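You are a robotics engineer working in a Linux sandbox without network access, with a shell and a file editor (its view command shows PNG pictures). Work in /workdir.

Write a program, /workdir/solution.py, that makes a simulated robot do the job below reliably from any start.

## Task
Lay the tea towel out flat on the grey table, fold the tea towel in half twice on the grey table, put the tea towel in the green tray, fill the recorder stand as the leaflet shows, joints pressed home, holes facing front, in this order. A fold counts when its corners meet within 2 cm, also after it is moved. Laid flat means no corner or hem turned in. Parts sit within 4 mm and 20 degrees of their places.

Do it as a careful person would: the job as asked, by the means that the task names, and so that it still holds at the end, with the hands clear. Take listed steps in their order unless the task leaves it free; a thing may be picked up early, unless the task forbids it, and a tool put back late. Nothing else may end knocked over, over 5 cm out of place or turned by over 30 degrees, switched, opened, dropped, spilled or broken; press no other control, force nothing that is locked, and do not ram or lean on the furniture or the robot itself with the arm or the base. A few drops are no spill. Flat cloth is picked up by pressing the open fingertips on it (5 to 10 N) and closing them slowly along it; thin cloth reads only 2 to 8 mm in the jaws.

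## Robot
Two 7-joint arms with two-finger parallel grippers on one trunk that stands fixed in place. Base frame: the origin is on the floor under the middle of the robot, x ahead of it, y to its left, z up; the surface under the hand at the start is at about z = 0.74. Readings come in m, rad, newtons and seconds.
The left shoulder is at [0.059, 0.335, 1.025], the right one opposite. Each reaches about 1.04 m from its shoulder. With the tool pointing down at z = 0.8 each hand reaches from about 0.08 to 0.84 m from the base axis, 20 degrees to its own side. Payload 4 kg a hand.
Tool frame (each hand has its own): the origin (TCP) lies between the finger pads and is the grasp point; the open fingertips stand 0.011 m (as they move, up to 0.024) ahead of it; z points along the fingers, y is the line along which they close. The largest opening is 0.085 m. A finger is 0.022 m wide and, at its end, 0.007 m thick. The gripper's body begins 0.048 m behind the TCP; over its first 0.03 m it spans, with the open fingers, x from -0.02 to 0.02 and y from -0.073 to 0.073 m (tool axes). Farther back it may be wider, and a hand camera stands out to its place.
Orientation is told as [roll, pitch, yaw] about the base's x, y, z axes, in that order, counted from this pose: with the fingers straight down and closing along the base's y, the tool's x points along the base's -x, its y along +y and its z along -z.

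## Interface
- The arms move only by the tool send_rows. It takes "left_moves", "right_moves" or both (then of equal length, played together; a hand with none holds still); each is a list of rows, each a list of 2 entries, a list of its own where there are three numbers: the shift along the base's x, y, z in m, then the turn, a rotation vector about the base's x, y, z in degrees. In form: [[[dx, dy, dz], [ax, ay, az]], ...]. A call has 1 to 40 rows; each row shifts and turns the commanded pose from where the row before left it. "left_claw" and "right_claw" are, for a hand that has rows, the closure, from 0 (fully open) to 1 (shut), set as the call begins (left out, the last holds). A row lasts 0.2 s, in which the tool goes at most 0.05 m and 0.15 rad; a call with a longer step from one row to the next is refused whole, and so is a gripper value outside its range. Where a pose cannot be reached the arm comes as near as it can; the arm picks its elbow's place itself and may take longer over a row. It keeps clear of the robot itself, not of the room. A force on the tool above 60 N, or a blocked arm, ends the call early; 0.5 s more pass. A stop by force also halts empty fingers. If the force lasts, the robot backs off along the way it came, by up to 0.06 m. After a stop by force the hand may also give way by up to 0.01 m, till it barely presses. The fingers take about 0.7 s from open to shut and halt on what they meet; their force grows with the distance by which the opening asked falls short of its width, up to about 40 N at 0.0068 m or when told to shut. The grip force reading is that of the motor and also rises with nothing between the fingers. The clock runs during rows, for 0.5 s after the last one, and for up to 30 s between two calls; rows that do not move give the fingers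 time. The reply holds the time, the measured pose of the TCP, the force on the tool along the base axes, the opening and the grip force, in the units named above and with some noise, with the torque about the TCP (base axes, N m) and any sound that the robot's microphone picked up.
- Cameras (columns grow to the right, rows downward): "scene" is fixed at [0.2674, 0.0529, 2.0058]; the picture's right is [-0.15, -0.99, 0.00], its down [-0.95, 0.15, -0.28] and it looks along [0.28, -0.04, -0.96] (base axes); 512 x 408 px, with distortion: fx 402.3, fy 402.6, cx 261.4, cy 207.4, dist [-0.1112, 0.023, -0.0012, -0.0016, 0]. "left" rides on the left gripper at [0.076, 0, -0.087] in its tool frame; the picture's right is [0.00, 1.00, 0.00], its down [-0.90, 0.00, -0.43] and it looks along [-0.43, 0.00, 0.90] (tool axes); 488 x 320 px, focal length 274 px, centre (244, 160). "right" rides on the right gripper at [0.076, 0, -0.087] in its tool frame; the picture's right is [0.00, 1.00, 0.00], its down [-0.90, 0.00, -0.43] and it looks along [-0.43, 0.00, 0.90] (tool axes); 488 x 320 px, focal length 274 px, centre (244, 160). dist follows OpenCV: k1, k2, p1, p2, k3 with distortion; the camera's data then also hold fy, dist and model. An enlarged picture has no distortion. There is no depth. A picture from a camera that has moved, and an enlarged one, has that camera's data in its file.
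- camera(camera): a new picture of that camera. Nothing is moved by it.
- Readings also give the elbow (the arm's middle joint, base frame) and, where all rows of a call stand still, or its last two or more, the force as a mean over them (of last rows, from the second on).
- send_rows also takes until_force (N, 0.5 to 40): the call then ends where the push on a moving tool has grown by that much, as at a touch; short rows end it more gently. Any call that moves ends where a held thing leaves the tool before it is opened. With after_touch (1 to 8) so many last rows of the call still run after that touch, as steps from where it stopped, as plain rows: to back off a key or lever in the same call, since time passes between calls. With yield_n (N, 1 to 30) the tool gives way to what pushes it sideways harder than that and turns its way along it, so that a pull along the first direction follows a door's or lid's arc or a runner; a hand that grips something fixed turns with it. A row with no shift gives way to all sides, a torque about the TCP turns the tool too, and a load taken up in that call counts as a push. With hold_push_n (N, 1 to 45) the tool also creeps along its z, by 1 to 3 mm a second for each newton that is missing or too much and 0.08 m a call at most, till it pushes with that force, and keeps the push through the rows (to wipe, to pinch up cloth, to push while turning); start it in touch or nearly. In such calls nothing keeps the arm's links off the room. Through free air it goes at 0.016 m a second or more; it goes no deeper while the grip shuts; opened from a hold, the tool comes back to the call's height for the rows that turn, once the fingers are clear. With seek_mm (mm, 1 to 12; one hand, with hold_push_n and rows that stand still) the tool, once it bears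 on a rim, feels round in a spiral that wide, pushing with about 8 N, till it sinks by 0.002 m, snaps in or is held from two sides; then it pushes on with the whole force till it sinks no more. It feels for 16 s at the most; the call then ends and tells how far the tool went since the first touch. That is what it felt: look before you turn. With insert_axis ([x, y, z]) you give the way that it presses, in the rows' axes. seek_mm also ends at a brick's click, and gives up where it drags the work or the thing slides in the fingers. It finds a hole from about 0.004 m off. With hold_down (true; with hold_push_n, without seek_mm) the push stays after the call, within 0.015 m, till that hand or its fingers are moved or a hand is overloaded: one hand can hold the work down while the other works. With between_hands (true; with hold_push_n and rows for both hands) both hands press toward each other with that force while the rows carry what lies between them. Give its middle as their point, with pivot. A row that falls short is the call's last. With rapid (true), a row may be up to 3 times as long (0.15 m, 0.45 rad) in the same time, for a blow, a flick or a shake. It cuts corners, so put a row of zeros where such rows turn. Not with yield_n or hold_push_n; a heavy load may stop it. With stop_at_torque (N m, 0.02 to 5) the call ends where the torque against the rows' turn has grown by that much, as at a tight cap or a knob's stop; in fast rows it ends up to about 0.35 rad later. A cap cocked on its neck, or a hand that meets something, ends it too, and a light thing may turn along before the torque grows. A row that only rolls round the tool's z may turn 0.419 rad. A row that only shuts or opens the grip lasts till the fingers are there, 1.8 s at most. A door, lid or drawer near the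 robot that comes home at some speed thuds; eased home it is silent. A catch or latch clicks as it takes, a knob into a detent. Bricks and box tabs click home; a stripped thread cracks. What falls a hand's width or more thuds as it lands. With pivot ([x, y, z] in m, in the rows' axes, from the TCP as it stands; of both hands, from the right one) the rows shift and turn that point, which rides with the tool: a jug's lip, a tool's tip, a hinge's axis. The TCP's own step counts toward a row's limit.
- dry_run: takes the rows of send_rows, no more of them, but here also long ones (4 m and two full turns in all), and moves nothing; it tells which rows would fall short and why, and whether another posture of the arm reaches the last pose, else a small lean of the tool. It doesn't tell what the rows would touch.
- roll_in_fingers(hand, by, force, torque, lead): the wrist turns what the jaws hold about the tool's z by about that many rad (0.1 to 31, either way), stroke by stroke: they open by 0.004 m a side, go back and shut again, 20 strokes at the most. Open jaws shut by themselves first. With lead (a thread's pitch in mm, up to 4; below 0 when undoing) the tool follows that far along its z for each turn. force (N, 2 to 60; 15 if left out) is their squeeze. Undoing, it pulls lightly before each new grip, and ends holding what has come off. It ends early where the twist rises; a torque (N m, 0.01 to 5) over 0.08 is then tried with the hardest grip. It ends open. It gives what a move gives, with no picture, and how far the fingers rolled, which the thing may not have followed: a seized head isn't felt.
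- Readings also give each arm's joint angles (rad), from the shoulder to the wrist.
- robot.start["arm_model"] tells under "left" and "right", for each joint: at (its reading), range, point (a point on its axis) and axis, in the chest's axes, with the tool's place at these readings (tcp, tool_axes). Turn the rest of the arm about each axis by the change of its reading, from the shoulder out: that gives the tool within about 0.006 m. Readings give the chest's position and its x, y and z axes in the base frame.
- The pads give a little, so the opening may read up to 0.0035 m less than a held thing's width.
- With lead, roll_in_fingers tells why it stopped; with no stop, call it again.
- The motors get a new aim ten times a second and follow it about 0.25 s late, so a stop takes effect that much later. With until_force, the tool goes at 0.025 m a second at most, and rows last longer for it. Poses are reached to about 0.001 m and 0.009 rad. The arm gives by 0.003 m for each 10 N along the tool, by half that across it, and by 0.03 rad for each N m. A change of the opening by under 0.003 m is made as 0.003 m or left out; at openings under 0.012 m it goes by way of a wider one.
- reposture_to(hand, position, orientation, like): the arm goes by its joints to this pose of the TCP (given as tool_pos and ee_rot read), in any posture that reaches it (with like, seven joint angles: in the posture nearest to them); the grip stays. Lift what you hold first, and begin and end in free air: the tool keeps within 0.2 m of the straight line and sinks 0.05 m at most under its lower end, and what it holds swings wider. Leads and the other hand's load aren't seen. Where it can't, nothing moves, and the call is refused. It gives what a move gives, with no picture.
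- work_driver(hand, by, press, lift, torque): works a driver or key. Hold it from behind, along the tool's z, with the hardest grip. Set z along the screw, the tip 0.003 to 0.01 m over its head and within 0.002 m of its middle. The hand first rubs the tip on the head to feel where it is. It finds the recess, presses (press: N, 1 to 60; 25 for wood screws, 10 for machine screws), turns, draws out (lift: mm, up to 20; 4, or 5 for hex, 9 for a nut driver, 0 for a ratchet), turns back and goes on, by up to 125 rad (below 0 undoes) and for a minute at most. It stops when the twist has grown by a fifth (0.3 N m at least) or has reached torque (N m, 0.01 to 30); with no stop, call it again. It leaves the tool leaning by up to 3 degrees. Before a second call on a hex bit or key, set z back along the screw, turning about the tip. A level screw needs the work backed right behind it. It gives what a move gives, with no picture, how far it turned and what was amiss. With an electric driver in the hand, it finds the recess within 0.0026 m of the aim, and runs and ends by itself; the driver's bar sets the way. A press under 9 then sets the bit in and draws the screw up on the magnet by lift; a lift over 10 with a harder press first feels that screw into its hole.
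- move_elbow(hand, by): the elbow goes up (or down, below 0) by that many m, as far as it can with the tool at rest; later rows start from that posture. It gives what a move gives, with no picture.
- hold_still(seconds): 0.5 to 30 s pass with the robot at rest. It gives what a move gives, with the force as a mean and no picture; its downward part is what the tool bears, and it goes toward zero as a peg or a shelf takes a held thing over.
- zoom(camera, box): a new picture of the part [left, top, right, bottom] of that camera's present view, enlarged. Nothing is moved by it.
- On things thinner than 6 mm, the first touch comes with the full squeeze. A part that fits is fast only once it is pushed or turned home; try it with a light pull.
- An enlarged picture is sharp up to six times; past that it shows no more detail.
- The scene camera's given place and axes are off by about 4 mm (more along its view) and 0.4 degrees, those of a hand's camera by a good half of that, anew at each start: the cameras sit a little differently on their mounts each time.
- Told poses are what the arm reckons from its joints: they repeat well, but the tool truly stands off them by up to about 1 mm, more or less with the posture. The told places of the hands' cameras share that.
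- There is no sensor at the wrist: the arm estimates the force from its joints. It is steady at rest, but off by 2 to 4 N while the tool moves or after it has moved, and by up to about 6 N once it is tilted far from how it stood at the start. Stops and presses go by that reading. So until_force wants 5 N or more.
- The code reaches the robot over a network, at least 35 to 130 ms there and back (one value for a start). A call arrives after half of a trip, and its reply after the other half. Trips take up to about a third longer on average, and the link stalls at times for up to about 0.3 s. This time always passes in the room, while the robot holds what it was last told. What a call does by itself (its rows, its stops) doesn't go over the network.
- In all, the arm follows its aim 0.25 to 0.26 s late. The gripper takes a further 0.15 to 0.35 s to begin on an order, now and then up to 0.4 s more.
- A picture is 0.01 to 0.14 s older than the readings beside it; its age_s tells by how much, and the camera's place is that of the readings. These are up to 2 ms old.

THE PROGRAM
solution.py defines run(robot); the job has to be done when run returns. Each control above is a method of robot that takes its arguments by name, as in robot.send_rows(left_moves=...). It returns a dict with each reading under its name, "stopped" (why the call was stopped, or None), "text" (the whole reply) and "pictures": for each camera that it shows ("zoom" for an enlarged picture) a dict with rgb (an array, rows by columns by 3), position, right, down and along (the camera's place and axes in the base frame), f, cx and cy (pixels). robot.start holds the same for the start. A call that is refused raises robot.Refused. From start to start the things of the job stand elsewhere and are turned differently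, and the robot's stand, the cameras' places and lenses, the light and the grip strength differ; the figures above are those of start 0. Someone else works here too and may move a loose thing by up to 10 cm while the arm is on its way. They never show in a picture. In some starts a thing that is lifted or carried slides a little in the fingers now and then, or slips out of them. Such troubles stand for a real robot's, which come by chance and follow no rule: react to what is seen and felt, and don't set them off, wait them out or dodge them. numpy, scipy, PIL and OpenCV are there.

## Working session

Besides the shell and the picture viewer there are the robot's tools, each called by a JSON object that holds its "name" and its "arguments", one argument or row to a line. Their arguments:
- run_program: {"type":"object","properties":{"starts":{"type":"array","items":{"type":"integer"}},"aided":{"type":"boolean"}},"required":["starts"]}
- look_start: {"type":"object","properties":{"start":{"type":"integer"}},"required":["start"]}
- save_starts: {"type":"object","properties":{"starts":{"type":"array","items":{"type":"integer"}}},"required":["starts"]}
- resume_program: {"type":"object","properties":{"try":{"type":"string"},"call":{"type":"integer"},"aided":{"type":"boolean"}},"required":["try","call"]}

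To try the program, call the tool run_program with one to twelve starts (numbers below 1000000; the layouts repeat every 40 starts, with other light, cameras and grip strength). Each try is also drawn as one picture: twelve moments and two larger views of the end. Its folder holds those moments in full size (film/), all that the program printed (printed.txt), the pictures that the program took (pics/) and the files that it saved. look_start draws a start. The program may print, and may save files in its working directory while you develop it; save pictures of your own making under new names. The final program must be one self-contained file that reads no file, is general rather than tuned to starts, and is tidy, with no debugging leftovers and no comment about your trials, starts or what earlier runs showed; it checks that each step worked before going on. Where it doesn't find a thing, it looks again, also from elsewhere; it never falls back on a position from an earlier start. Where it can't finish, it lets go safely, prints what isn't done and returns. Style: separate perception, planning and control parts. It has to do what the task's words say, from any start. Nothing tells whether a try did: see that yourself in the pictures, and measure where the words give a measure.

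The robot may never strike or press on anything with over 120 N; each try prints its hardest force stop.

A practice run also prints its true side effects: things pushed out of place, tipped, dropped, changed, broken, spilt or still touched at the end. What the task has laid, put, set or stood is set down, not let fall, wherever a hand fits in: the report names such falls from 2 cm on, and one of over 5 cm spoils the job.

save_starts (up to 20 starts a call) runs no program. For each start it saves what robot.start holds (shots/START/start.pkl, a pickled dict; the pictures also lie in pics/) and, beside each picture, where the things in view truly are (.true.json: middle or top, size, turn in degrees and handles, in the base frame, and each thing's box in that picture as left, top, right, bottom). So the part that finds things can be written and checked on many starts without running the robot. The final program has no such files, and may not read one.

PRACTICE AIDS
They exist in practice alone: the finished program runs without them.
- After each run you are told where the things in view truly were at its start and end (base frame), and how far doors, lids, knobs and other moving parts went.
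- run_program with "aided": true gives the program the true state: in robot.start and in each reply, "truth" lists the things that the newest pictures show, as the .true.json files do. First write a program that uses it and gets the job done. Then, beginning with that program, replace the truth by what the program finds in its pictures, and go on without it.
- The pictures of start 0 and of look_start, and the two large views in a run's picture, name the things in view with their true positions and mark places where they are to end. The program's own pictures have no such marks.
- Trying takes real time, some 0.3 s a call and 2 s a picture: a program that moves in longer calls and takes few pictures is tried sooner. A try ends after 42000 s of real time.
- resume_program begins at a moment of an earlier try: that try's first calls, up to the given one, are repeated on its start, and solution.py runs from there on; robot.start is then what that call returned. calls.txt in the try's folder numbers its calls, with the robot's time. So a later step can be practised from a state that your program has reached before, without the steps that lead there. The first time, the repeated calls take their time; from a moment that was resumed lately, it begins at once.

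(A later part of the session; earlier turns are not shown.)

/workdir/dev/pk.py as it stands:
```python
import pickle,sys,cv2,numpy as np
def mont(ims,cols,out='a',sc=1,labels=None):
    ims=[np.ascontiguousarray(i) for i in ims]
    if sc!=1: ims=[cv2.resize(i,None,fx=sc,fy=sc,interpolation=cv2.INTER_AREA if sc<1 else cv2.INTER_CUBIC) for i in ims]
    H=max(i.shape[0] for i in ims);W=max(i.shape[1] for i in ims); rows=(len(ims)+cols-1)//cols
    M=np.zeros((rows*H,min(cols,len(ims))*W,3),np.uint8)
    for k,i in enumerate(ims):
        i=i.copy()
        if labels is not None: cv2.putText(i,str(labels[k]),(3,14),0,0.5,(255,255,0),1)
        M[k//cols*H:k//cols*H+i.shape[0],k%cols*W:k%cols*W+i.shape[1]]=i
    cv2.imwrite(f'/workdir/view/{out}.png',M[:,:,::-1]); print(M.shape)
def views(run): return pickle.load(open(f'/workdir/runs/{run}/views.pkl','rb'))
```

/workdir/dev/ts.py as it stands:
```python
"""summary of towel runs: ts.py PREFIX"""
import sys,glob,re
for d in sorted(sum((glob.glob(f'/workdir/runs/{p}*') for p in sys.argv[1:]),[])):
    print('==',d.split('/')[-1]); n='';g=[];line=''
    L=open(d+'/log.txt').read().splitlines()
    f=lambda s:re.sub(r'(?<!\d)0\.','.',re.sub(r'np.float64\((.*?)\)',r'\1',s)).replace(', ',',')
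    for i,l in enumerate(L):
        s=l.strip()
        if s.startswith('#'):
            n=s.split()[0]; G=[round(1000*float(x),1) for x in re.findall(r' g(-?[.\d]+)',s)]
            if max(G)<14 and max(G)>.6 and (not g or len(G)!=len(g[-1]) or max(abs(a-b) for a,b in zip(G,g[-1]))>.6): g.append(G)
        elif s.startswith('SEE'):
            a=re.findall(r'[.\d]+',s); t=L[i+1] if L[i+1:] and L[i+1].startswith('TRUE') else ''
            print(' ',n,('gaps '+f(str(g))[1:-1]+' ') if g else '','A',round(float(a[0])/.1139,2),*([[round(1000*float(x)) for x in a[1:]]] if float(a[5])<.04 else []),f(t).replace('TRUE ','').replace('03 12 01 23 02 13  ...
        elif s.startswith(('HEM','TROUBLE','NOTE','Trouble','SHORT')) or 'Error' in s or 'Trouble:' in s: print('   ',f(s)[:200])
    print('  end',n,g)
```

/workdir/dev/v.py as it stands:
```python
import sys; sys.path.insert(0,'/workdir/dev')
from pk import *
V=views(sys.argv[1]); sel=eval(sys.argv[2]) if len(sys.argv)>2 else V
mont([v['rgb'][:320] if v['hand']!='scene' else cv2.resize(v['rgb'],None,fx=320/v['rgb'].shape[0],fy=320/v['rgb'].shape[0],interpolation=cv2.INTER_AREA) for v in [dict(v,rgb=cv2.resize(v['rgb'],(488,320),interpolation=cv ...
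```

{"name": "resume_program", "arguments": {
  "try": "070_start1",
  "call": 148,
  "aided": true
}}

```text
start 1: the program ran to its end; ended at 504 s after 72 calls; force stops 0; side effects: none; picture: runs/072_start1/film.png
truly, at the start (base frame, m): tea towel middle [0.645, -0.029, 0.756], its own corners [[0.527, -0.063, 0.772], [0.603, -0.026, 0.741], [0.762, -0.101, 0.758], [0.63, 0.097, 0.741]], 29% lying open; grey table top [0.724, -0.016, 0.74], turned -88.0 degrees; towel tray top [0.657, 0.32, 0.744], turned -91.0 degrees; recorder stand middle [0.624, -0.255, 0.765], turned -87.0 degrees; cleaning rod middle [0.773, -0.402, 0.855], turned -81.0 degrees; cream foot joint middle [0.571, -0.372, 0.781], turned -81.0 degrees; red foot joint middle [0.518, -0.449, 0.781], turned -81.0 degrees; blue foot joint middle [0.508, -0.382, 0.781], turned -81.0 degrees; cream middle joint middle [0.645, -0.429, 0.835], turned -81.0 degrees; cream head joint middle [0.697, -0.352, 0.811], turned -81.0 degrees; red middle joint middle [0.708, -0.419, 0.835], turned -81.0 degrees; red head joint middle [0.634, -0.362, 0.811], turned -81.0 degrees; blue middle joint middle [0.761, -0.342, 0.835], turned -81.0 degrees; blue head joint middle [0.582, -0.439, 0.811], turned -81.0 degrees; drying board middle [0.64, -0.395, 0.759], turned -81.0 degrees; green tray middle [0.657, 0.32, 0.755], turned -91.0 degrees
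truly, at the end (base frame, m): tea towel middle [0.54, 0.448, 0.748], its own corners [[0.449, 0.369, 0.745], [0.455, 0.376, 0.751], [0.452, 0.369, 0.749], [0.454, 0.371, 0.747]], 26% lying open; grey table top [0.724, -0.016, 0.74], turned -88.0 degrees; towel tray top [0.545, 0.453, 0.744], turned -88.0 degrees; recorder stand middle [0.624, -0.255, 0.765], turned -87.0 degrees; cleaning rod middle [0.773, -0.402, 0.855], turned -81.0 degrees; cream foot joint middle [0.571, -0.372, 0.781], turned -81.0 degrees; red foot joint middle [0.518, -0.449, 0.781], turned -81.0 degrees; blue foot joint middle [0.508, -0.382, 0.781], turned -81.0 degrees; cream middle joint middle [0.645, -0.429, 0.835], turned -81.0 degrees; cream head joint middle [0.697, -0.352, 0.811], turned -81.0 degrees; red middle joint middle [0.708, -0.419, 0.835], turned -81.0 degrees; red head joint middle [0.634, -0.362, 0.811], turned -81.0 degrees; blue middle joint middle [0.761, -0.342, 0.835], turned -81.0 degrees; blue head joint middle [0.582, -0.439, 0.811], turned -81.0 degrees; green tray middle [0.545, 0.453, 0.755], turned -88.0 degrees; drying board middle [0.64, -0.395, 0.759], turned -81.0 degrees
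```

```bash
cd /workdir && R=$(ls runs | tail -1) && python dev/ts.py $R && python dev/v.py $R 'V[1:8]+V[-2:-1]' 4 .8; grep " C " runs/$R/log.txt | uniq | sed -n 14,24p
```

```text
== 072_start1
  #1  A 0.51 [195, 297, 194, 298, 3, 0] open .52 top .746 [5,3,294,297,296,295]
  #37 gaps [11.6,10.8],[4.8,4.1]  A 0.25 [196, 140, 199, 141, 3, 1] open .27 top .754 [6,4,9,3,7,4]
  #46  A 0.25 [141, 196, 140, 200, 4, 2] open .26 top .754 [6,3,9,3,6,4]
  #69 gaps [13.6],[8.8],[8.0]  A 0.25 [142, 198, 144, 199, 3, 1] open .26 top .759 [5,7,11,3,5,6]
  end #71 []
(512, 1560, 3)
      C [[653, 308, 2], [422, 207, 4], [420, 205, 1], [656, 304, 1], 0.769]
      C [[647, 306, 2], [427, 208, 4], [425, 206, 1], [650, 302, 1], 0.772]
      C [[643, 303, 2], [432, 210, 4], [430, 209, 1], [645, 299, 1], 0.772]
      C [[643, 303, 2], [432, 210, 4], [430, 209, 1], [646, 299, 1], 0.772]
      C [[642, 302, 2], [430, 213, 4], [428, 211, 1], [644, 297, 1], 0.783]
      C [[380, 258, 27], [353, 252, 28], [369, 256, 25], [371, 251, 24], 0.913]
      C [[381, 258, 27], [354, 252, 28], [369, 256, 25], [371, 251, 24], 0.913]
      C [[465, 267, 1], [459, 260, 7], [461, 263, 4], [463, 261, 3], 0.806]
      C [[467, 267, 1], [464, 260, 7], [462, 263, 4], [465, 261, 3], 0.754]
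      C [[457, 115, 1], [464, 112, 7], [461, 110, 4], [463, 113, 3], 0.754]
      C [[457, 115, 1], [463, 112, 7], [461, 111, 4], [463, 113, 3], 0.754]
```

View /workdir/view/a.png

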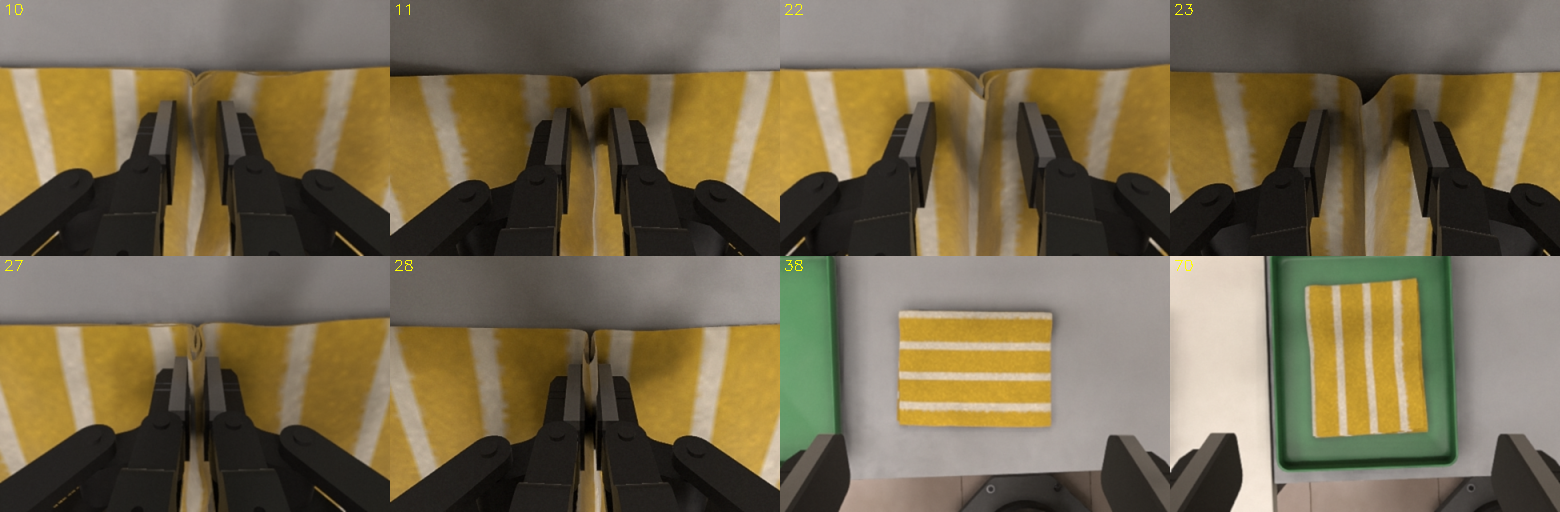

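```bash
cd /workdir && wc -l src/*.py && cat src/80_towel.py
```

```text
    89 src/00_head.py
   132 src/10_picture.py
   176 src/20_scene.py
   168 src/30_towel.py
   254 src/40_parts.py
   254 src/50_reach.py
    54 src/55_scene.py
   270 src/60_cloth.py
   149 src/65_grasps.py
   124 src/70_arms.py
    62 src/75_survey.py
   314 src/80_towel.py
   300 src/90_recorder.py
  2346 total


STANDBY = Pose([0.42, -0.37, 1.1], 180)
LIGHT_PRESS, PRESS, FIRM_PRESS = 6, 8, 11
EVENLY = dict.fromkeys(HANDS, np.zeros(2))
SWEEP_OPENING = 0.07


class TowelJob(Worker):
    """Lays the towel out, folds it twice and puts it in the tray."""

    def __init__(self, arms, scene):
        super().__init__(arms, scene)
        self.lane = towel_lane(scene)
        self.place = self.lane.world([0.27, -0.08])

    def run(self):
        """Returns what is left undone."""
        home, undone = self.scene.tray, []
        try:
            self.slide_tray(tray_berth(self.scene.table))
            self.fold_into_tray()
        except Trouble as trouble:
            undone.append(f'the towel does not lie folded in the tray ({trouble})')
        try:
            self.let_go()
            self.slide_tray(home)
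        except Trouble as trouble:
            undone.append(f'the tray is not back in its place ({trouble})')
        return undone

    def fold_into_tray(self, tries=4):
        for attempt in range(1, tries + 1):
            try:
                if attempt > 1:
                    self.let_go()
                    self.shake_out()
                flat = self.square_up(self.spread())
                half = self.turn_half(self.fold(flat, FIRST_FOLD, HALF_SIZE))
                return self.stow(self.fold(half, SECOND_FOLD, QUARTER_SIZE))
            except Trouble as trouble:
                log('TROUBLE', trouble)  # DBG
                if attempt == tries:
                    raise

    def withdraw_right(self):
        left, right = (self.arms.pose(hand) for hand in HANDS)
        if left.p[1] - right.p[1] < ELBOW_ROOM:
            self.travel('left', beside(left, right))
        if not self.arms.arrived({'right': STANDBY}):
            self.travel('right', STANDBY)

    def see(self, size=0.6, distance=0.52):
        """Looks at the towel from above, and again where it is if the picture does not show all of it."""
        self.withdraw_right()
        elsewhere, in_part = [self.scene.table.world([-0.05, y]) for y in (0.05, 0.3, -0.15)], False
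        for _ in range(6):
            target = at_height(self.place - 0.1 * size * self.lane.axes[0], CLOTH_Z)
            above = self.look('left', target, 180, 0, distance, size)
            towel = above and Towel([above], Frame(self.place, self.lane.angle))
            if towel and towel.area > 0.01:
                self.place = towel.centre
                if in_part or above.shows(above.pixels(at_height(self.place + 1.04 * (towel.outline - self.place), CLOTH_Z))).all():
                    self.tell(towel)  # DBG
                    return towel
                in_part = True
            elif elsewhere:
                self.place = elsewhere.pop(0)
            size, distance = 0.6, 0.54
        raise Trouble('the towel was not found')

    def tell(self, towel):  # DBG
        s, T = towel.sheet(), self.arms.truth.get('tea towel'); log('SEE area', towel.area, 'sides', s.sides, 'fault', s.fault, 'skew', abs(s.skew))  # DBG
        if T: C = np.array(T['own_corners']); log('TRUE open', T['lies_open'], 'top', T['top_z'], '03 12 01 23 02 13', [int(1000 * length(C[i] - C[j])) for i, j in ((0, 3), (1, 2), (0, 1), (2, 3), (0, 2), (1, 3))])  # DBG
  # DBG
    def see_from_aside(self, towel):
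        pose, target, turn = self.arms.pose('left'), at_height(towel.centre, CLOTH_Z), turned([1, 0, 0], -16)
        aside = Pose.of(target + turn @ (pose.p - target), turn @ pose.axes)
        if in_reach('left', aside):
            self.arms.go({'left': aside})
            towel.aside = self.arms.close_up('left', target, 0.5)

    def slide_tray(self, goal):
        """Slides the tray by its rim, first across the table and then along it, or back the same way."""
        self.withdraw_right()
        table = self.scene.table
        for _ in range(4):
            tray = self.see_tray()
            if length(tray.origin - goal.origin) < 0.015 and abs(tray.angle - goal.angle) < 6:
                return
            inner, outer = sorted((table.local(frame.origin) for frame in (tray, goal)), key=lambda place: place[1])
            poses = tray_slide([tray, Frame(table.world([inner[0], outer[1]]), table.angle), goal])
            self.travel('left', poses[0].backed(0.05), but='tray', opening=0.03)
            if not self.arms.move({'left': poses[0]}, until_force=10):
                self.arms.stay(['left'], opening=0)
                if self.arms.gap('left') > 0.0008:
                    self.arms.move(*({'left': pose} for pose in poses[1:]), step=0.02)
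                self.arms.stay(['left'], opening=0.02)
            self.lift_off(['left'])
        raise Trouble('the tray did not slide')

    def see_tray(self):
        for place, distance in ((self.scene.tray.origin, 0.48), (self.scene.table.world([-0.08, 0.38]), 0.58)):
            picture = self.look('left', at_height(place, TABLE_Z), 180, 0, distance)
            tray = picture and find_tray([picture], self.scene.table)
            log('tray', tray, self.arms.truth.get('green tray', {}).get('centre'))  # DBG
            if tray:
                self.scene.tray = tray
                return tray
        raise Trouble('the tray was not found')

    def lift_off(self, hands, by=0.06):
        self.arms.move({hand: self.arms.pose(hand).backed(by) for hand in hands}, step=0.02)

    def press(self, poses, opening, force):
        """Brings the fingertips down on the cloth and presses."""
        poses = {hand: pose.backed(finger_reach(opening) - finger_reach(0)) for hand, pose in poses.items()}
        above = {hand: pose.backed(0.08) for hand, pose in poses.items()}
        left, right = above.get('left', REST['left']), above.get('right', STANDBY)
        self.travel('left', beside(left, right), opening=opening)
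        if 'right' in poses:
            self.travel('right', right, hand_balls(opening), opening=opening)
        self.arms.move(above, poses, step=0.025)
        if not self.arms.arrived(poses, 0.03):
            raise Trouble('a hand did not get down to the towel')
        self.arms.stay(poses, 3, hold_push_n=force)

    def work_jaws(self, toward, start, end, force):
        """Closes or opens pressing jaws slowly. The finger on the side that `toward` points to, if any, stays in its place."""
        openings = np.linspace(start, end, int(abs(end - start) / 0.012) + 2)
        for before, opening in zip(openings, openings[1:]):
            rows = {hand: [[[*(way * (before - opening) / 4), 0], [0, 0, 0]]] * 2 for hand, way in toward.items()}
            self.arms.send(rows, opening=opening, hold_push_n=force)

    def drag(self, legs, opening=DRAG_OPENING, force=LIGHT_PRESS):
        """Presses the fingertips on the cloth, slides it through the legs and lifts the hands off."""
        if legs is None:
            raise Trouble('the towel cannot be slid from where it lies')
        self.press(legs[0], opening, force)
        sunk = {hand: self.arms.pose(hand).p - pose.p for hand, pose in legs[0].items()}
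        self.arms.move(*({hand: leg[hand].shifted(sunk[hand]) for hand in leg} for leg in legs[1:]), step=0.01, rest=1,
                       hold_push_n=force)
        self.lift_off(legs[0])
        self.place = np.mean([pose.p[:2] for pose in legs[-1].values()], 0)

    def carry(self, legs, step):
        """Takes hanging cloth through the legs; if it slips from one hand, the other still lays it down."""
        try:
            self.arms.go(*legs, step=step)
        except Trouble as trouble:
            log('TROUBLE carrying', trouble)  # DBG
            apart = [sum(length(self.arms.pose(hand).p - pose.p) for hand, pose in leg.items()) for leg in legs]
            self.arms.go(*legs[int(np.argmin(apart)):], step=step)

    def let_go(self):
        """Lowers whatever hangs from the hands onto the lane, opens them and lifts them off."""
        poses = {hand: self.arms.pose(hand) for hand in HANDS if self.arms.gap(hand) < 0.015}
        if any(self.arms.gap(hand) > 0.0008 and pose.p[2] > TOUCH_Z + 0.06 for hand, pose in poses.items()):
            shift = at_height(self.lane.world([0.25, 0]), TOUCH_Z + 0.03) - np.mean([pose.p for pose in poses.values()], 0)
            self.arms.move({hand: pose.shifted(shift) for hand, pose in poses.items()}, step=0.025)
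        self.arms.stay(HANDS, opening=0.04)
        low = [hand for hand in HANDS if self.arms.pose(hand).p[2] < TOUCH_Z + 0.05]
        if low:
            self.lift_off(low)

    def shake_out(self):
        """Lets the towel hang from a single corner, so that its folds fall open, and lays it down."""
        self.lay_out(any_corner(self.see(), self.scene.obstacles('tray')), 1)

    def spread(self):
        """Straightens a short hem, lays the towel out by it and smooths it, until it lies flat; returns it as seen then."""
        lane, line, facing, last = self.lane, hem_line(self.lane), 1, None
        for _ in range(15):
            towel = self.see()
            if towel.is_flat():
                return towel.sheet()
            self.see_from_aside(towel)
            obstacles, hem = self.scene.obstacles(), best_hem(towel, lane, 0 if last == 'smoothed' else facing)
            if hem is None:
                break
            facing, x, askew = hem.facing, lane.local(hem.frame.origin)[0], wrap(hem.frame.angle - lane.angle)
            if last == 'laid':
                to = HEM_MARGIN + TOWEL_SIZE[0] * (facing > 0)
            else:
                to = np.clip(x + 0.03, 0.28, line) if facing > 0 else np.clip(x - 0.03, HEM_MARGIN, 0.1)
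            grips, legs = hem.grips(obstacles), hem.straightening(Frame(lane.world([to, 0]), lane.angle), obstacles)
            log('HEM', facing, last, 'x', round(x, 2), round(askew), [(round(c.inward), round(c.sharp, 2), round(c.free, 2)) for c in map(hem.corners.get, HANDS)], grips and grips['left'].laid_yaw, bool(legs), 'off', [int(1000 * np.linalg.norm(np.array(self.arms.truth['tea towel']['own_corners'])[:, :2] - c.tip, axis=1).min()) for c in map(hem.corners.get, HANDS) if self.arms.truth])  # DBG
            if last == 'straightened':
                if grips is None:
                    break
                self.lay_out(grips, facing)
                last = 'laid'
            elif legs and -50 < askew < 100 and facing * (x - to) < 0.06:
                self.drag(legs, 0)
                self.place, last = lane.world([to - 0.17 * facing, 0]), 'smoothed' if last == 'laid' else 'straightened'
            else:
                goal = lane.world([to - facing * length(hem.frame.origin - towel.centre), 0])
                self.drag(dragging(towel.centre, goal, -np.clip(askew, -100, 100), obstacles))
                last = None
        raise Trouble('the towel does not lie flat')

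    def lay_out(self, grips, facing):
        """Pinches the towel's tips, lifts it until it hangs free, lays it along the lane and lets the tips out again."""
        lane, hands = self.lane, list(grips)
        self.press({hand: grip.pose for hand, grip in grips.items()}, PINCH_OPENING, PRESS)
        self.work_jaws({hand: heading(grip.inward) for hand, grip in grips.items()}, PINCH_OPENING, 0, PRESS)
        self.lift_off(hands, 0.05)
        tips = [self.arms.pose(hand).backed(-FINGERTIP).p[:2] for hand in hands]
        legs = laying(grips, length(tips[0] - tips[-1]), facing, lane)
        self.carry(legs[:3], 0.025)
        self.arms.stay(hands, 3)
        self.spy()  # DBG
        self.carry(legs[3:], 0.025)
        self.arms.stay(hands, 3, hold_push_n=LIGHT_PRESS)
        self.work_jaws({hand: heading(lane.angle + grip.laid_inward) for hand, grip in grips.items()}, 0, PINCH_OPENING, LIGHT_PRESS)
        self.lift_off(hands)
        self.place = lane.world([0.2, 0])

    def square_up(self, sheet):
        """Pulls the weave square, for the corners of a skewed towel cannot meet."""
        for _ in range(3):
            legs = squaring(sheet, self.scene.obstacles())
            if abs(sheet.skew) > 0.006 and legs:
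                self.drag(legs, 0, FIRM_PRESS)
                sheet = self.see().sheet()
        return sheet

    def fold(self, sheet, bite, size):
        """Lifts the towel's middle line so that the halves hang together, and lays it down; returns it as seen then."""
        legs = self.take_crease(sheet, bite)
        self.lift_off(HANDS, 0.02)
        self.carry(legs[1:7], 0.02)
        self.arms.stay(HANDS, 3)
        self.carry(legs[7:], 0.015)
        self.arms.stay(HANDS, opening=0.04)
        self.lift_off(HANDS)
        self.place = (legs[-1]['left'].p + legs[-1]['right'].p)[:2] / 2 - (size[0] / 2 - 0.06) * self.lane.axes[0]
        return self.see_folded(size)

    def take_crease(self, sheet, bite):
        """Pinches both ends of the middle line, again if a layer is missing; returns the legs of the fold."""
        for _ in range(3):
            legs = folding(sheet.frame, sheet.size, bite, self.lane, self.scene.obstacles())
            if legs is None:
                raise Trouble('the middle of the towel is out of reach')
            if bite is SECOND_FOLD:
                self.press(legs[0], FIRST_FOLD.opening, bite.force)
                self.work_jaws(EVENLY, FIRST_FOLD.opening, 0.018, bite.force)
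                for hand in HANDS: self.arms.close_up(hand, self.arms.pose(hand).p - .01 * UP, .1)  # DBG
                self.work_jaws(EVENLY, 0.018, 0.04, bite.force)
                self.lift_off(HANDS, 0.03)
            self.press(legs[0], bite.opening, bite.force)
            self.work_jaws(EVENLY, bite.opening, 0.035, bite.force)
            for hand in HANDS: self.arms.close_up(hand, self.arms.pose(hand).p - .01 * UP, .1)  # DBG
            self.work_jaws(EVENLY, 0.035, 0.012, bite.force)
            self.arms.stay(HANDS, 2, opening=0, hold_push_n=bite.force) if bite is SECOND_FOLD else (self.lift_off(HANDS, 0.008), self.arms.stay(HANDS, 2, opening=0))
            for hand in HANDS: self.arms.close_up(hand, self.arms.pose(hand).p - .01 * UP, .1)  # DBG
            if all(bite.thinnest < self.arms.gap(hand) < bite.thickest for hand in HANDS):
                return legs
            self.arms.stay(HANDS, 5, opening=0.01, hold_push_n=FIRM_PRESS)
            self.work_jaws(EVENLY, 0.01, bite.opening + 0.006, FIRM_PRESS)
            self.lift_off(HANDS)
            sheet = self.see().sheet()
        raise Trouble('the middle of the towel could not be pinched')

    def see_folded(self, size):
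        """The towel's outline, which is too large for the size if the corners do not meet."""
        sheet = self.see(size.max() + 0.14, 0.48).sheet()
        if not sheet.measures(size, 0.02, 0.015):
            raise Trouble('the corners do not meet')
        return sheet

    def turn_half(self, sheet):
        self.drag(turning(sheet.frame, self.lane, self.scene.obstacles()))
        return self.see(0.5).sheet()

    def stow(self, sheet):
        """Turns the crease toward the tray, gathers it up and draws the towel low over the rim."""
        tray, middle = self.see_tray(), sheet.frame
        self.drag(dragging(middle.origin, tray.world([0, -0.27]), wrap(tray.angle + 90 - middle.angle), self.scene.obstacles()))
        self.gather_crease()
        way = ((-0.19, 0.05), (-0.07, 0.05), (-0.005, 0.047), (0.005, 0.03), (0.005, 0.016))
        self.carry([{'left': Pose(at_height(tray.world([0, y]), TABLE_Z + FINGERTIP + height), tray.angle + 180)}
                    for y, height in way], 0.01)
        self.work_jaws({'left': -tray.axes[1]}, 0.008, 0.06, LIGHT_PRESS)
        self.lift_off(['left'])
        self.press({'left': Pose(at_height(tray.world([0, 0.025]), TOUCH_Z + 0.008), tray.angle + 270)}, DRAG_OPENING, LIGHT_PRESS)
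        self.lift_off(['left'])
        self.place = tray.origin
        corners = self.see_folded(QUARTER_SIZE).corners
        if box_distance(*self.see_tray().local(corners).T, TRAY_SIZE).max() > 0:
            raise Trouble('the towel hangs over the rim')

    def gather_crease(self):
        """One finger holds the layers down while the other sweeps the crease up against it."""
        for _ in range(3):
            sheet = self.see_folded(QUARTER_SIZE)
            crease = Frame(sheet.middles[1], bearing(sheet.corners[0] - sheet.corners[1]) + 90)
            pose = pinch_pose('left', crease.world([0.008 - SWEEP_OPENING / 2, 0]), crease.angle, 180)
            if pose is None:
                break
            self.press({'left': pose}, SWEEP_OPENING, PRESS)
            self.work_jaws({'left': -crease.axes[0]}, SWEEP_OPENING, 0, PRESS)
            if self.arms.gap('left') > 0.004:
                return self.lift_off(['left'], 0.02)
            self.work_jaws({'left': -crease.axes[0]}, 0.008, SWEEP_OPENING, PRESS)
            self.lift_off(['left'])
        raise Trouble('the folded towel could not be pinched')

    def spy(self):  # DBG
        arms = self.arms; r = arms.robot; c = r.camera(camera='scene')['pictures']['scene']; arms.calls += 1  # DBG
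        d = (arms.pose('left').p + arms.pose('right').p) / 2; d[2] = (d[2] + .74) / 2; h = d[2] - .62; d = d - c['position']  # DBG
        u, v = np.array([c['cx'], c['cy']]) + c['f'] * np.array([d @ c['right'], d @ c['down']]) / (d @ c['along']); h *= c['f'] / (d @ c['along']); H, W = c['rgb'].shape[:2]  # DBG
        with contextlib.suppress(Exception): arms.keep('scene', r.zoom(camera='scene', box=[int(np.clip(a, 0, m)) for a, m in zip((u - 1.3 * h, v - h, u + 1.3 * h, v + h), (W, H, W, H))]))  # DBG
```

```bash
cd /workdir && cat src/60_cloth.py
```

```text
FINGERTIP = 0.022
TOUCH_Z = TABLE_Z + 0.029
PINCH_OPENING = 0.052
CORNER_INSET = 0.045
CREASE_INSET = 0.022
DRAG_OPENING = 0.066
TIP_INSET = 0.018
HEM_MARGIN = 0.028
OFF_EDGE = 0.022
ELBOW_ROOM = 0.25
TOUCHING = TOUCH_Z - TABLE_Z - FINGERTIP


@dataclass(eq=False)
class Bite:
    """How a crease is pinched up: the jaws' opening and press, the ridge's height and thickness, where it is let go."""
    opening: float
    force: float
    ridge: float
    thinnest: float
    thickest: float
    release_height: float


FIRST_FOLD = Bite(0.044, 16, 0.014, 0.001, 0.0045, 0.03)
SECOND_FOLD = Bite(0.068, 14, 0.028, 0.003, 0.008, 0.04)


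def towel_lane(scene):
    """The frame, on the table's front edge, of a strip beside the stand and the leaflet that takes the open towel."""
    table = scene.table
    things = ((scene.stand, STAND_SIZE), (scene.leaflet, LEAFLET_SIZE + 0.02), (scene.board, BOARD_SIZE + 0.08))
    free_from = max(table.local(frame.corners(size))[:, 1].max() for frame, size in things)
    for margin in (0.07, 0.055, 0.04):
        lane = Frame(table.world([-TABLE_SIZE[0] / 2, free_from + margin + TOWEL_SIZE[1] / 2]), table.angle)
        if length(lane.world(TOWEL_SIZE * [1, -0.42]) - SHOULDER['right'][:2]) < 0.77:
            break
    return lane


def tray_berth(table):
    """Where the tray waits, at the table's front left, while the towel needs the room."""
    return Frame(table.world((TABLE_SIZE - TRAY_SIZE - [0.05, 0.03]) * [-0.5, 0.5]), table.angle)


def tray_slide(frames):
    """Poses of the left hand on the tray's left rim, all with one lean, for the tray in each of the frames."""
    for lean in sorted(range(-30, 45, 2), key=abs):
        poses = [Pose(at_height(frame.world([0, TRAY_SIZE[1] / 2 - 0.0015]), TRAY_RIM_Z + 0.007), frame.angle + 180,
                      lean * heading(frame.angle)) for frame in frames]
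        if all(in_reach('left', pose) and in_reach('left', pose.backed(0.05)) for pose in poses):
            return poses
    raise Trouble('the tray is out of reach')


def arm_balls(hand, pose, opening):
    """Balls that fill the forearm and the hand, save the fingertips."""
    wrist, balls = pose.backed(WRIST_TO_TCP).p, hand_balls(opening)
    forearm = [[*(wrist - far * forearm_to(wrist - SHOULDER[hand])), 0.046] for far in np.arange(0, FOREARM, 0.04)]
    return np.concatenate([placed(balls[balls[:, 2] < -0.01], pose), forearm])


def room_for(hand, pose, opening, obstacles):
    """The clearance of the arm in the pose and on the way down to it."""
    balls = arm_balls(hand, pose, opening)
    return clearance(np.concatenate([balls, balls - 0.07 * np.r_[pose.axes[:, 2], 0]]), obstacles)


def room_between(leg, opening):
    left, right = (arm_balls(hand, leg[hand], opening) for hand in HANDS)
    return float((np.linalg.norm(left[:, None, :3] - right[:, :3], axis=2) - left[:, 3:] - right[:, 3]).min())


def beside(left, right):
    """The left hand's pose, moved aside as far as the right arm needs to come and go."""
    return left.shifted([0, max(0, ELBOW_ROOM - (left.p[1] - right.p[1]))])


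def pinch_pose(hand, place, jaw_line, near_yaw, obstacles=()):
    """A pose with both fingertips on the table, either side of the place along the line; None if there is none."""
    yaw = near_yaw + wrap(jaw_line + 90 - near_yaw, 90)
    for lean in sorted(range(-44, 45, 2), key=abs):
        pose = Pose(at_height(place, TOUCH_Z), yaw, lean * heading(yaw))
        if in_reach(hand, pose) and room_for(hand, pose, PINCH_OPENING, obstacles) > 0.008:
            return pose
    return None


def tip_pose(hand, point, yaw, obstacles=(), ways=(0,)):
    """A pose with the shut fingertips at the point, leaned no more than need be; None if there is none."""
    outward = bearing(np.asarray(point) - SHOULDER[hand])
    for lean, way in itertools.product(sorted(range(-50, 71, 2), key=abs), ways):
        pose = Pose(point, yaw, lean * heading(outward + way)).backed(FINGERTIP)
        if in_reach(hand, pose) and (not obstacles or room_for(hand, pose, 0, obstacles) > 0.015):
            return pose
    return None


def hem_line(lane):
    """How far along the lane a hem may lie for the hands to stand nearly upright on its corners."""
    return next((x for x in np.arange(0.38, 0.28, -0.01) if length(lane.world([x, -0.12]) - SHOULDER['right'][:2]) < 0.73), 0.28)


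@dataclass(eq=False)
class Grip:
    """A pinch near a tip: the pose, the way into the cloth, and that way and the yaw in the lane once the towel is laid."""
    pose: Pose
    inward: float
    laid_inward: float
    laid_yaw: float


def corner_grip(hand, corner, inward, laid_inward, laid_yaw, obstacles):
    yaw = laid_yaw + wrap(inward - laid_inward)
    pose = pinch_pose(hand, corner.tip + CORNER_INSET * heading(corner.inward), inward, yaw, obstacles)
    return pose and Grip(pose, inward, laid_inward, laid_yaw)


@dataclass(eq=False)
class Hem:
    """Two tips of the towel, by the hand that takes each; `facing` is 1 for a far hem and -1 for a near one."""
    corners: dict
    facing: int

    @property
    def frame(self):
        """The middle between the tips, facing away from the robot."""
        left, right = (self.corners[hand].tip for hand in HANDS)
        return Frame((left + right) / 2, wrap(bearing(left - right) - 90))

    def diagonal(self, hand):
        """The way into the cloth from a corner of the straight hem, in its frame."""
        return -SIDE[hand] * (90 + 45 * self.facing)

    def grips(self, obstacles):
        """Pinches along the tips' diagonals or, failing that, square to the hem; None if there is no room for either."""
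        square = 90 + 90 * self.facing
        for ways in ({hand: (corner.inward, self.diagonal(hand), 180 - 45 * self.facing * SIDE[hand])
                      for hand, corner in self.corners.items()},
                     {hand: (self.frame.angle + square, square, 180 + 90 * SIDE[hand]) for hand in HANDS}):
            grips = {hand: corner_grip(hand, self.corners[hand], *ways[hand], obstacles) for hand in HANDS}
            if None not in grips.values() and room_between({hand: grips[hand].pose for hand in HANDS}, PINCH_OPENING) > 0.02:
                return grips
        return None

    def straightening(self, goal, obstacles):
        """Legs for two fingertips that press on the tips and draw the hem straight at the goal; None if there are none."""
        start, ways = self.frame, {}
        for hand, corner in self.corners.items():
            inset, inward = TIP_INSET + min(corner.height, 0.02) / 2, self.diagonal(hand)
            turn = np.clip(wrap(start.angle + inward - corner.inward), -50, 50)
            ways[hand] = np.linspace((*start.local(corner.tip + inset * heading(corner.inward)), 180 - turn),
                                     (*([0, SIDE[hand] * TOWEL_SIZE[1] / 2] + inset * heading(inward)), 180), 5)
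        legs = []
        for i, (*place, angle) in enumerate(np.linspace((*start.origin, start.angle), (*goal.origin, goal.angle), 5)):
            legs.append({hand: tip_pose(hand, at_height(Frame(np.array(place), angle).world(way[i, :2]), TABLE_Z + TOUCHING),
                                        angle + way[i, 2], obstacles, (0, -30, 30)) for hand, way in ways.items()})
        return None if any(None in leg.values() or room_between(leg, 0) < 0.03 for leg in legs) else legs


def best_hem(towel, lane, facing):
    """The likeliest short hem on the table, if it can be one that faces as given (0 for either); None if there is none."""
    hems = []
    for merit, first, last in towel.hems():
        hem = Hem({'left': last, 'right': first}, 1)
        if abs(wrap(hem.frame.angle - lane.angle - 15)) > 90:
            hem = Hem({'left': first, 'right': last}, -1)
        if lane.local([first.tip, last.tip])[:, 0].max() > 0.008:
            hems.append((merit + facing * hem.facing - (abs(wrap(hem.frame.angle - lane.angle - 25)) > 80), hem))
    return max(hems, key=lambda item: item[0])[1] if hems else None


def any_corner(towel, obstacles):
    """A grip on the most corner-like tip that a hand can pinch, by that hand."""
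    corners = sorted(towel.corners().values(), key=lambda corner: -corner.sharp)
    for corner, hand, laid_yaw in itertools.product(corners, HANDS, (90, 270)):
        grip = corner_grip(hand, corner, corner.inward, 180, laid_yaw, obstacles)
        if grip:
            return {hand: grip}
    raise Trouble('no corner of the towel can be reached')


def squaring(sheet, obstacles):
    """Legs for two fingertips that stretch the shorter diagonal, farther than it springs back; None if there are none."""
    left, right = sheet.corners[[1, 3] if sheet.skew > 0 else [0, 2]]
    along, legs = unit(left - right), []
    for inset in (0.045, 0.045 - 0.35 * (abs(sheet.skew) + 0.011)):
        legs.append({hand: tip_pose(hand, at_height(corner - SIDE[hand] * inset * along, TABLE_Z + TOUCHING), 180, obstacles,
                                    (0, -30, 30)) for hand, corner in zip(HANDS, (left, right))})
    return None if any(None in leg.values() for leg in legs) else legs


def dragging(start, goal, turn, obstacles):
    """Legs for one open hand that presses on cloth, slides it to the goal and turns it; None if there are none."""
    options = []
    for hand, yaw in itertools.product(HANDS, range(60, 301, 30)):
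        way = np.linspace((*start, yaw - turn / 2), (*goal, yaw + turn / 2), 5)
        poses = [pinch_pose(hand, row[:2], row[2] + 90, row[2], obstacles) for row in way]
        if None not in poses:
            effort = max(length(pose.lean) for pose in poses) + abs(yaw - 180) / 30 + 5 * (hand == 'right')
            options.append((effort, [{hand: pose} for pose in poses]))
    return min(options, key=lambda option: option[0])[1] if options else None


def holding(frame, height, grips, obstacles):
    """Poses on a frame's y axis, tipped about it no more than need be; `grips` holds each hand's y, yaw and lean along y."""
    for pitch in sorted(range(-36, 37, 3), key=abs) if height > TOUCHING else [0]:
        leg = {}
        for hand, (y, yaw, lean) in grips.items():
            pose = Pose(at_height(frame.world([0, y]), TABLE_Z + FINGERTIP + height), frame.angle + yaw, lean * frame.axes[1])
            leg[hand] = Pose.of(pose.p, turned(at_height(frame.axes[1], 0.0), pitch) @ pose.axes, pose.yaw)
        if all(in_reach(*item) for item in leg.items()) and (len(leg) == 1 or room_between(leg, DRAG_OPENING) > 0.02) \
                and all(room_for(*item, DRAG_OPENING, obstacles) > 0.012 for item in leg.items()):
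            return leg
    return None


def folding(crease, size, bite, lane, obstacles):
    """Legs that take up the ends of a crease, let the halves hang, and draw them onto the lane over the table's edge."""
    hang, inward = size[0] / 2 - bite.ridge, -0.07 * crease.axes[0] * (crease.origin[0] > 0.5)
    across = np.linspace((*(crease.origin + inward), crease.angle), (*lane.world([-OFF_EDGE, 0]), lane.angle), 5)
    end = max(hang + 0.04, 0.17, 0.49 - lane.origin[0])
    way = [(-OFF_EDGE, 0.014), (end - 0.01, 0.012), (end, bite.release_height)]
    stations = [(crease, TOUCHING), (crease, 0.05), *((Frame(row[:2], row[2]), hang + 0.025) for row in across),
                *((Frame(lane.world([x, 0]), lane.angle), height) for x, height in way)]
    return two_handed(stations, size[1] - 2 * CREASE_INSET, obstacles)


def turning(middle, lane, obstacles):
    """Legs that slide the halved towel round to where both hands can take it for the second fold; None if there are none."""
    for x, angle in ((0.2, -55), (0.18, -70), (0.17, -90), (0.24, -55)):
        goal = Frame(lane.world([x, 0]), lane.angle + angle)
        way = np.linspace((*middle.origin, middle.angle), (*goal.origin, goal.angle), 7)
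        legs = two_handed([(Frame(row[:2], row[2]), TOUCHING) for row in way], 0.21, obstacles)
        if legs and all(folding(Frame(lane.world([x + off, 0]), goal.angle + 90), HALF_SIZE[::-1], SECOND_FOLD, lane, obstacles)
                        for off in (-0.012, 0.012)):
            return legs
    return None


def two_handed(stations, width, obstacles):
    """Legs for hands that hold cloth `width` apart on the y axis of a moving frame without twisting it; None if there are none."""
    for right_lean, left_lean, left_yaw, right_yaw in itertools.product((0, 8, 16), (0, -8, 8), (270, 90), (90, 270)):
        legs = []
        for frame, height in stations:
            y = width / 2 - 0.002 * (height > TOUCHING)
            legs.append(holding(frame, height, {'left': (y, left_yaw, left_lean), 'right': (-y, right_yaw, right_lean)}, obstacles))
            if legs[-1] is None:
                break
        else:
            return legs
    return None


def laying(grips, width, facing, lane):
    """Legs that lift tips, `width` apart, until the towel hangs free, and lay it along the lane the way that the hem faces."""
    def pose(hand, x, height):
        place, yaw = lane.world([x, SIDE[hand] * width / 2]), lane.angle + grips[hand].laid_yaw
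        return tip_pose(hand, at_height(place, TABLE_Z + height), yaw) if height else pinch_pose(hand, place, yaw + 90, yaw)

    if facing > 0:
        x = hem_line(lane) - 0.05
        way = [(x - 0.06, 0.22), (x - 0.12, 0.4), (-OFF_EDGE, 0.4), *np.linspace((-OFF_EDGE, 0.27), (x - 0.08, 0.05), 4), (x, 0)]
    else:
        way = [(0.16, 0.22), (0.3, 0.4), (0.52, 0.38), *np.linspace((0.45, 0.31), (0.18, 0.05), 4), (0.11, 0)]
    legs = [{hand: pose(hand, *station) for hand in grips} for station in way]
    if any(None in leg.values() for leg in legs):
        raise Trouble('the towel cannot be carried there')
    return legs
```

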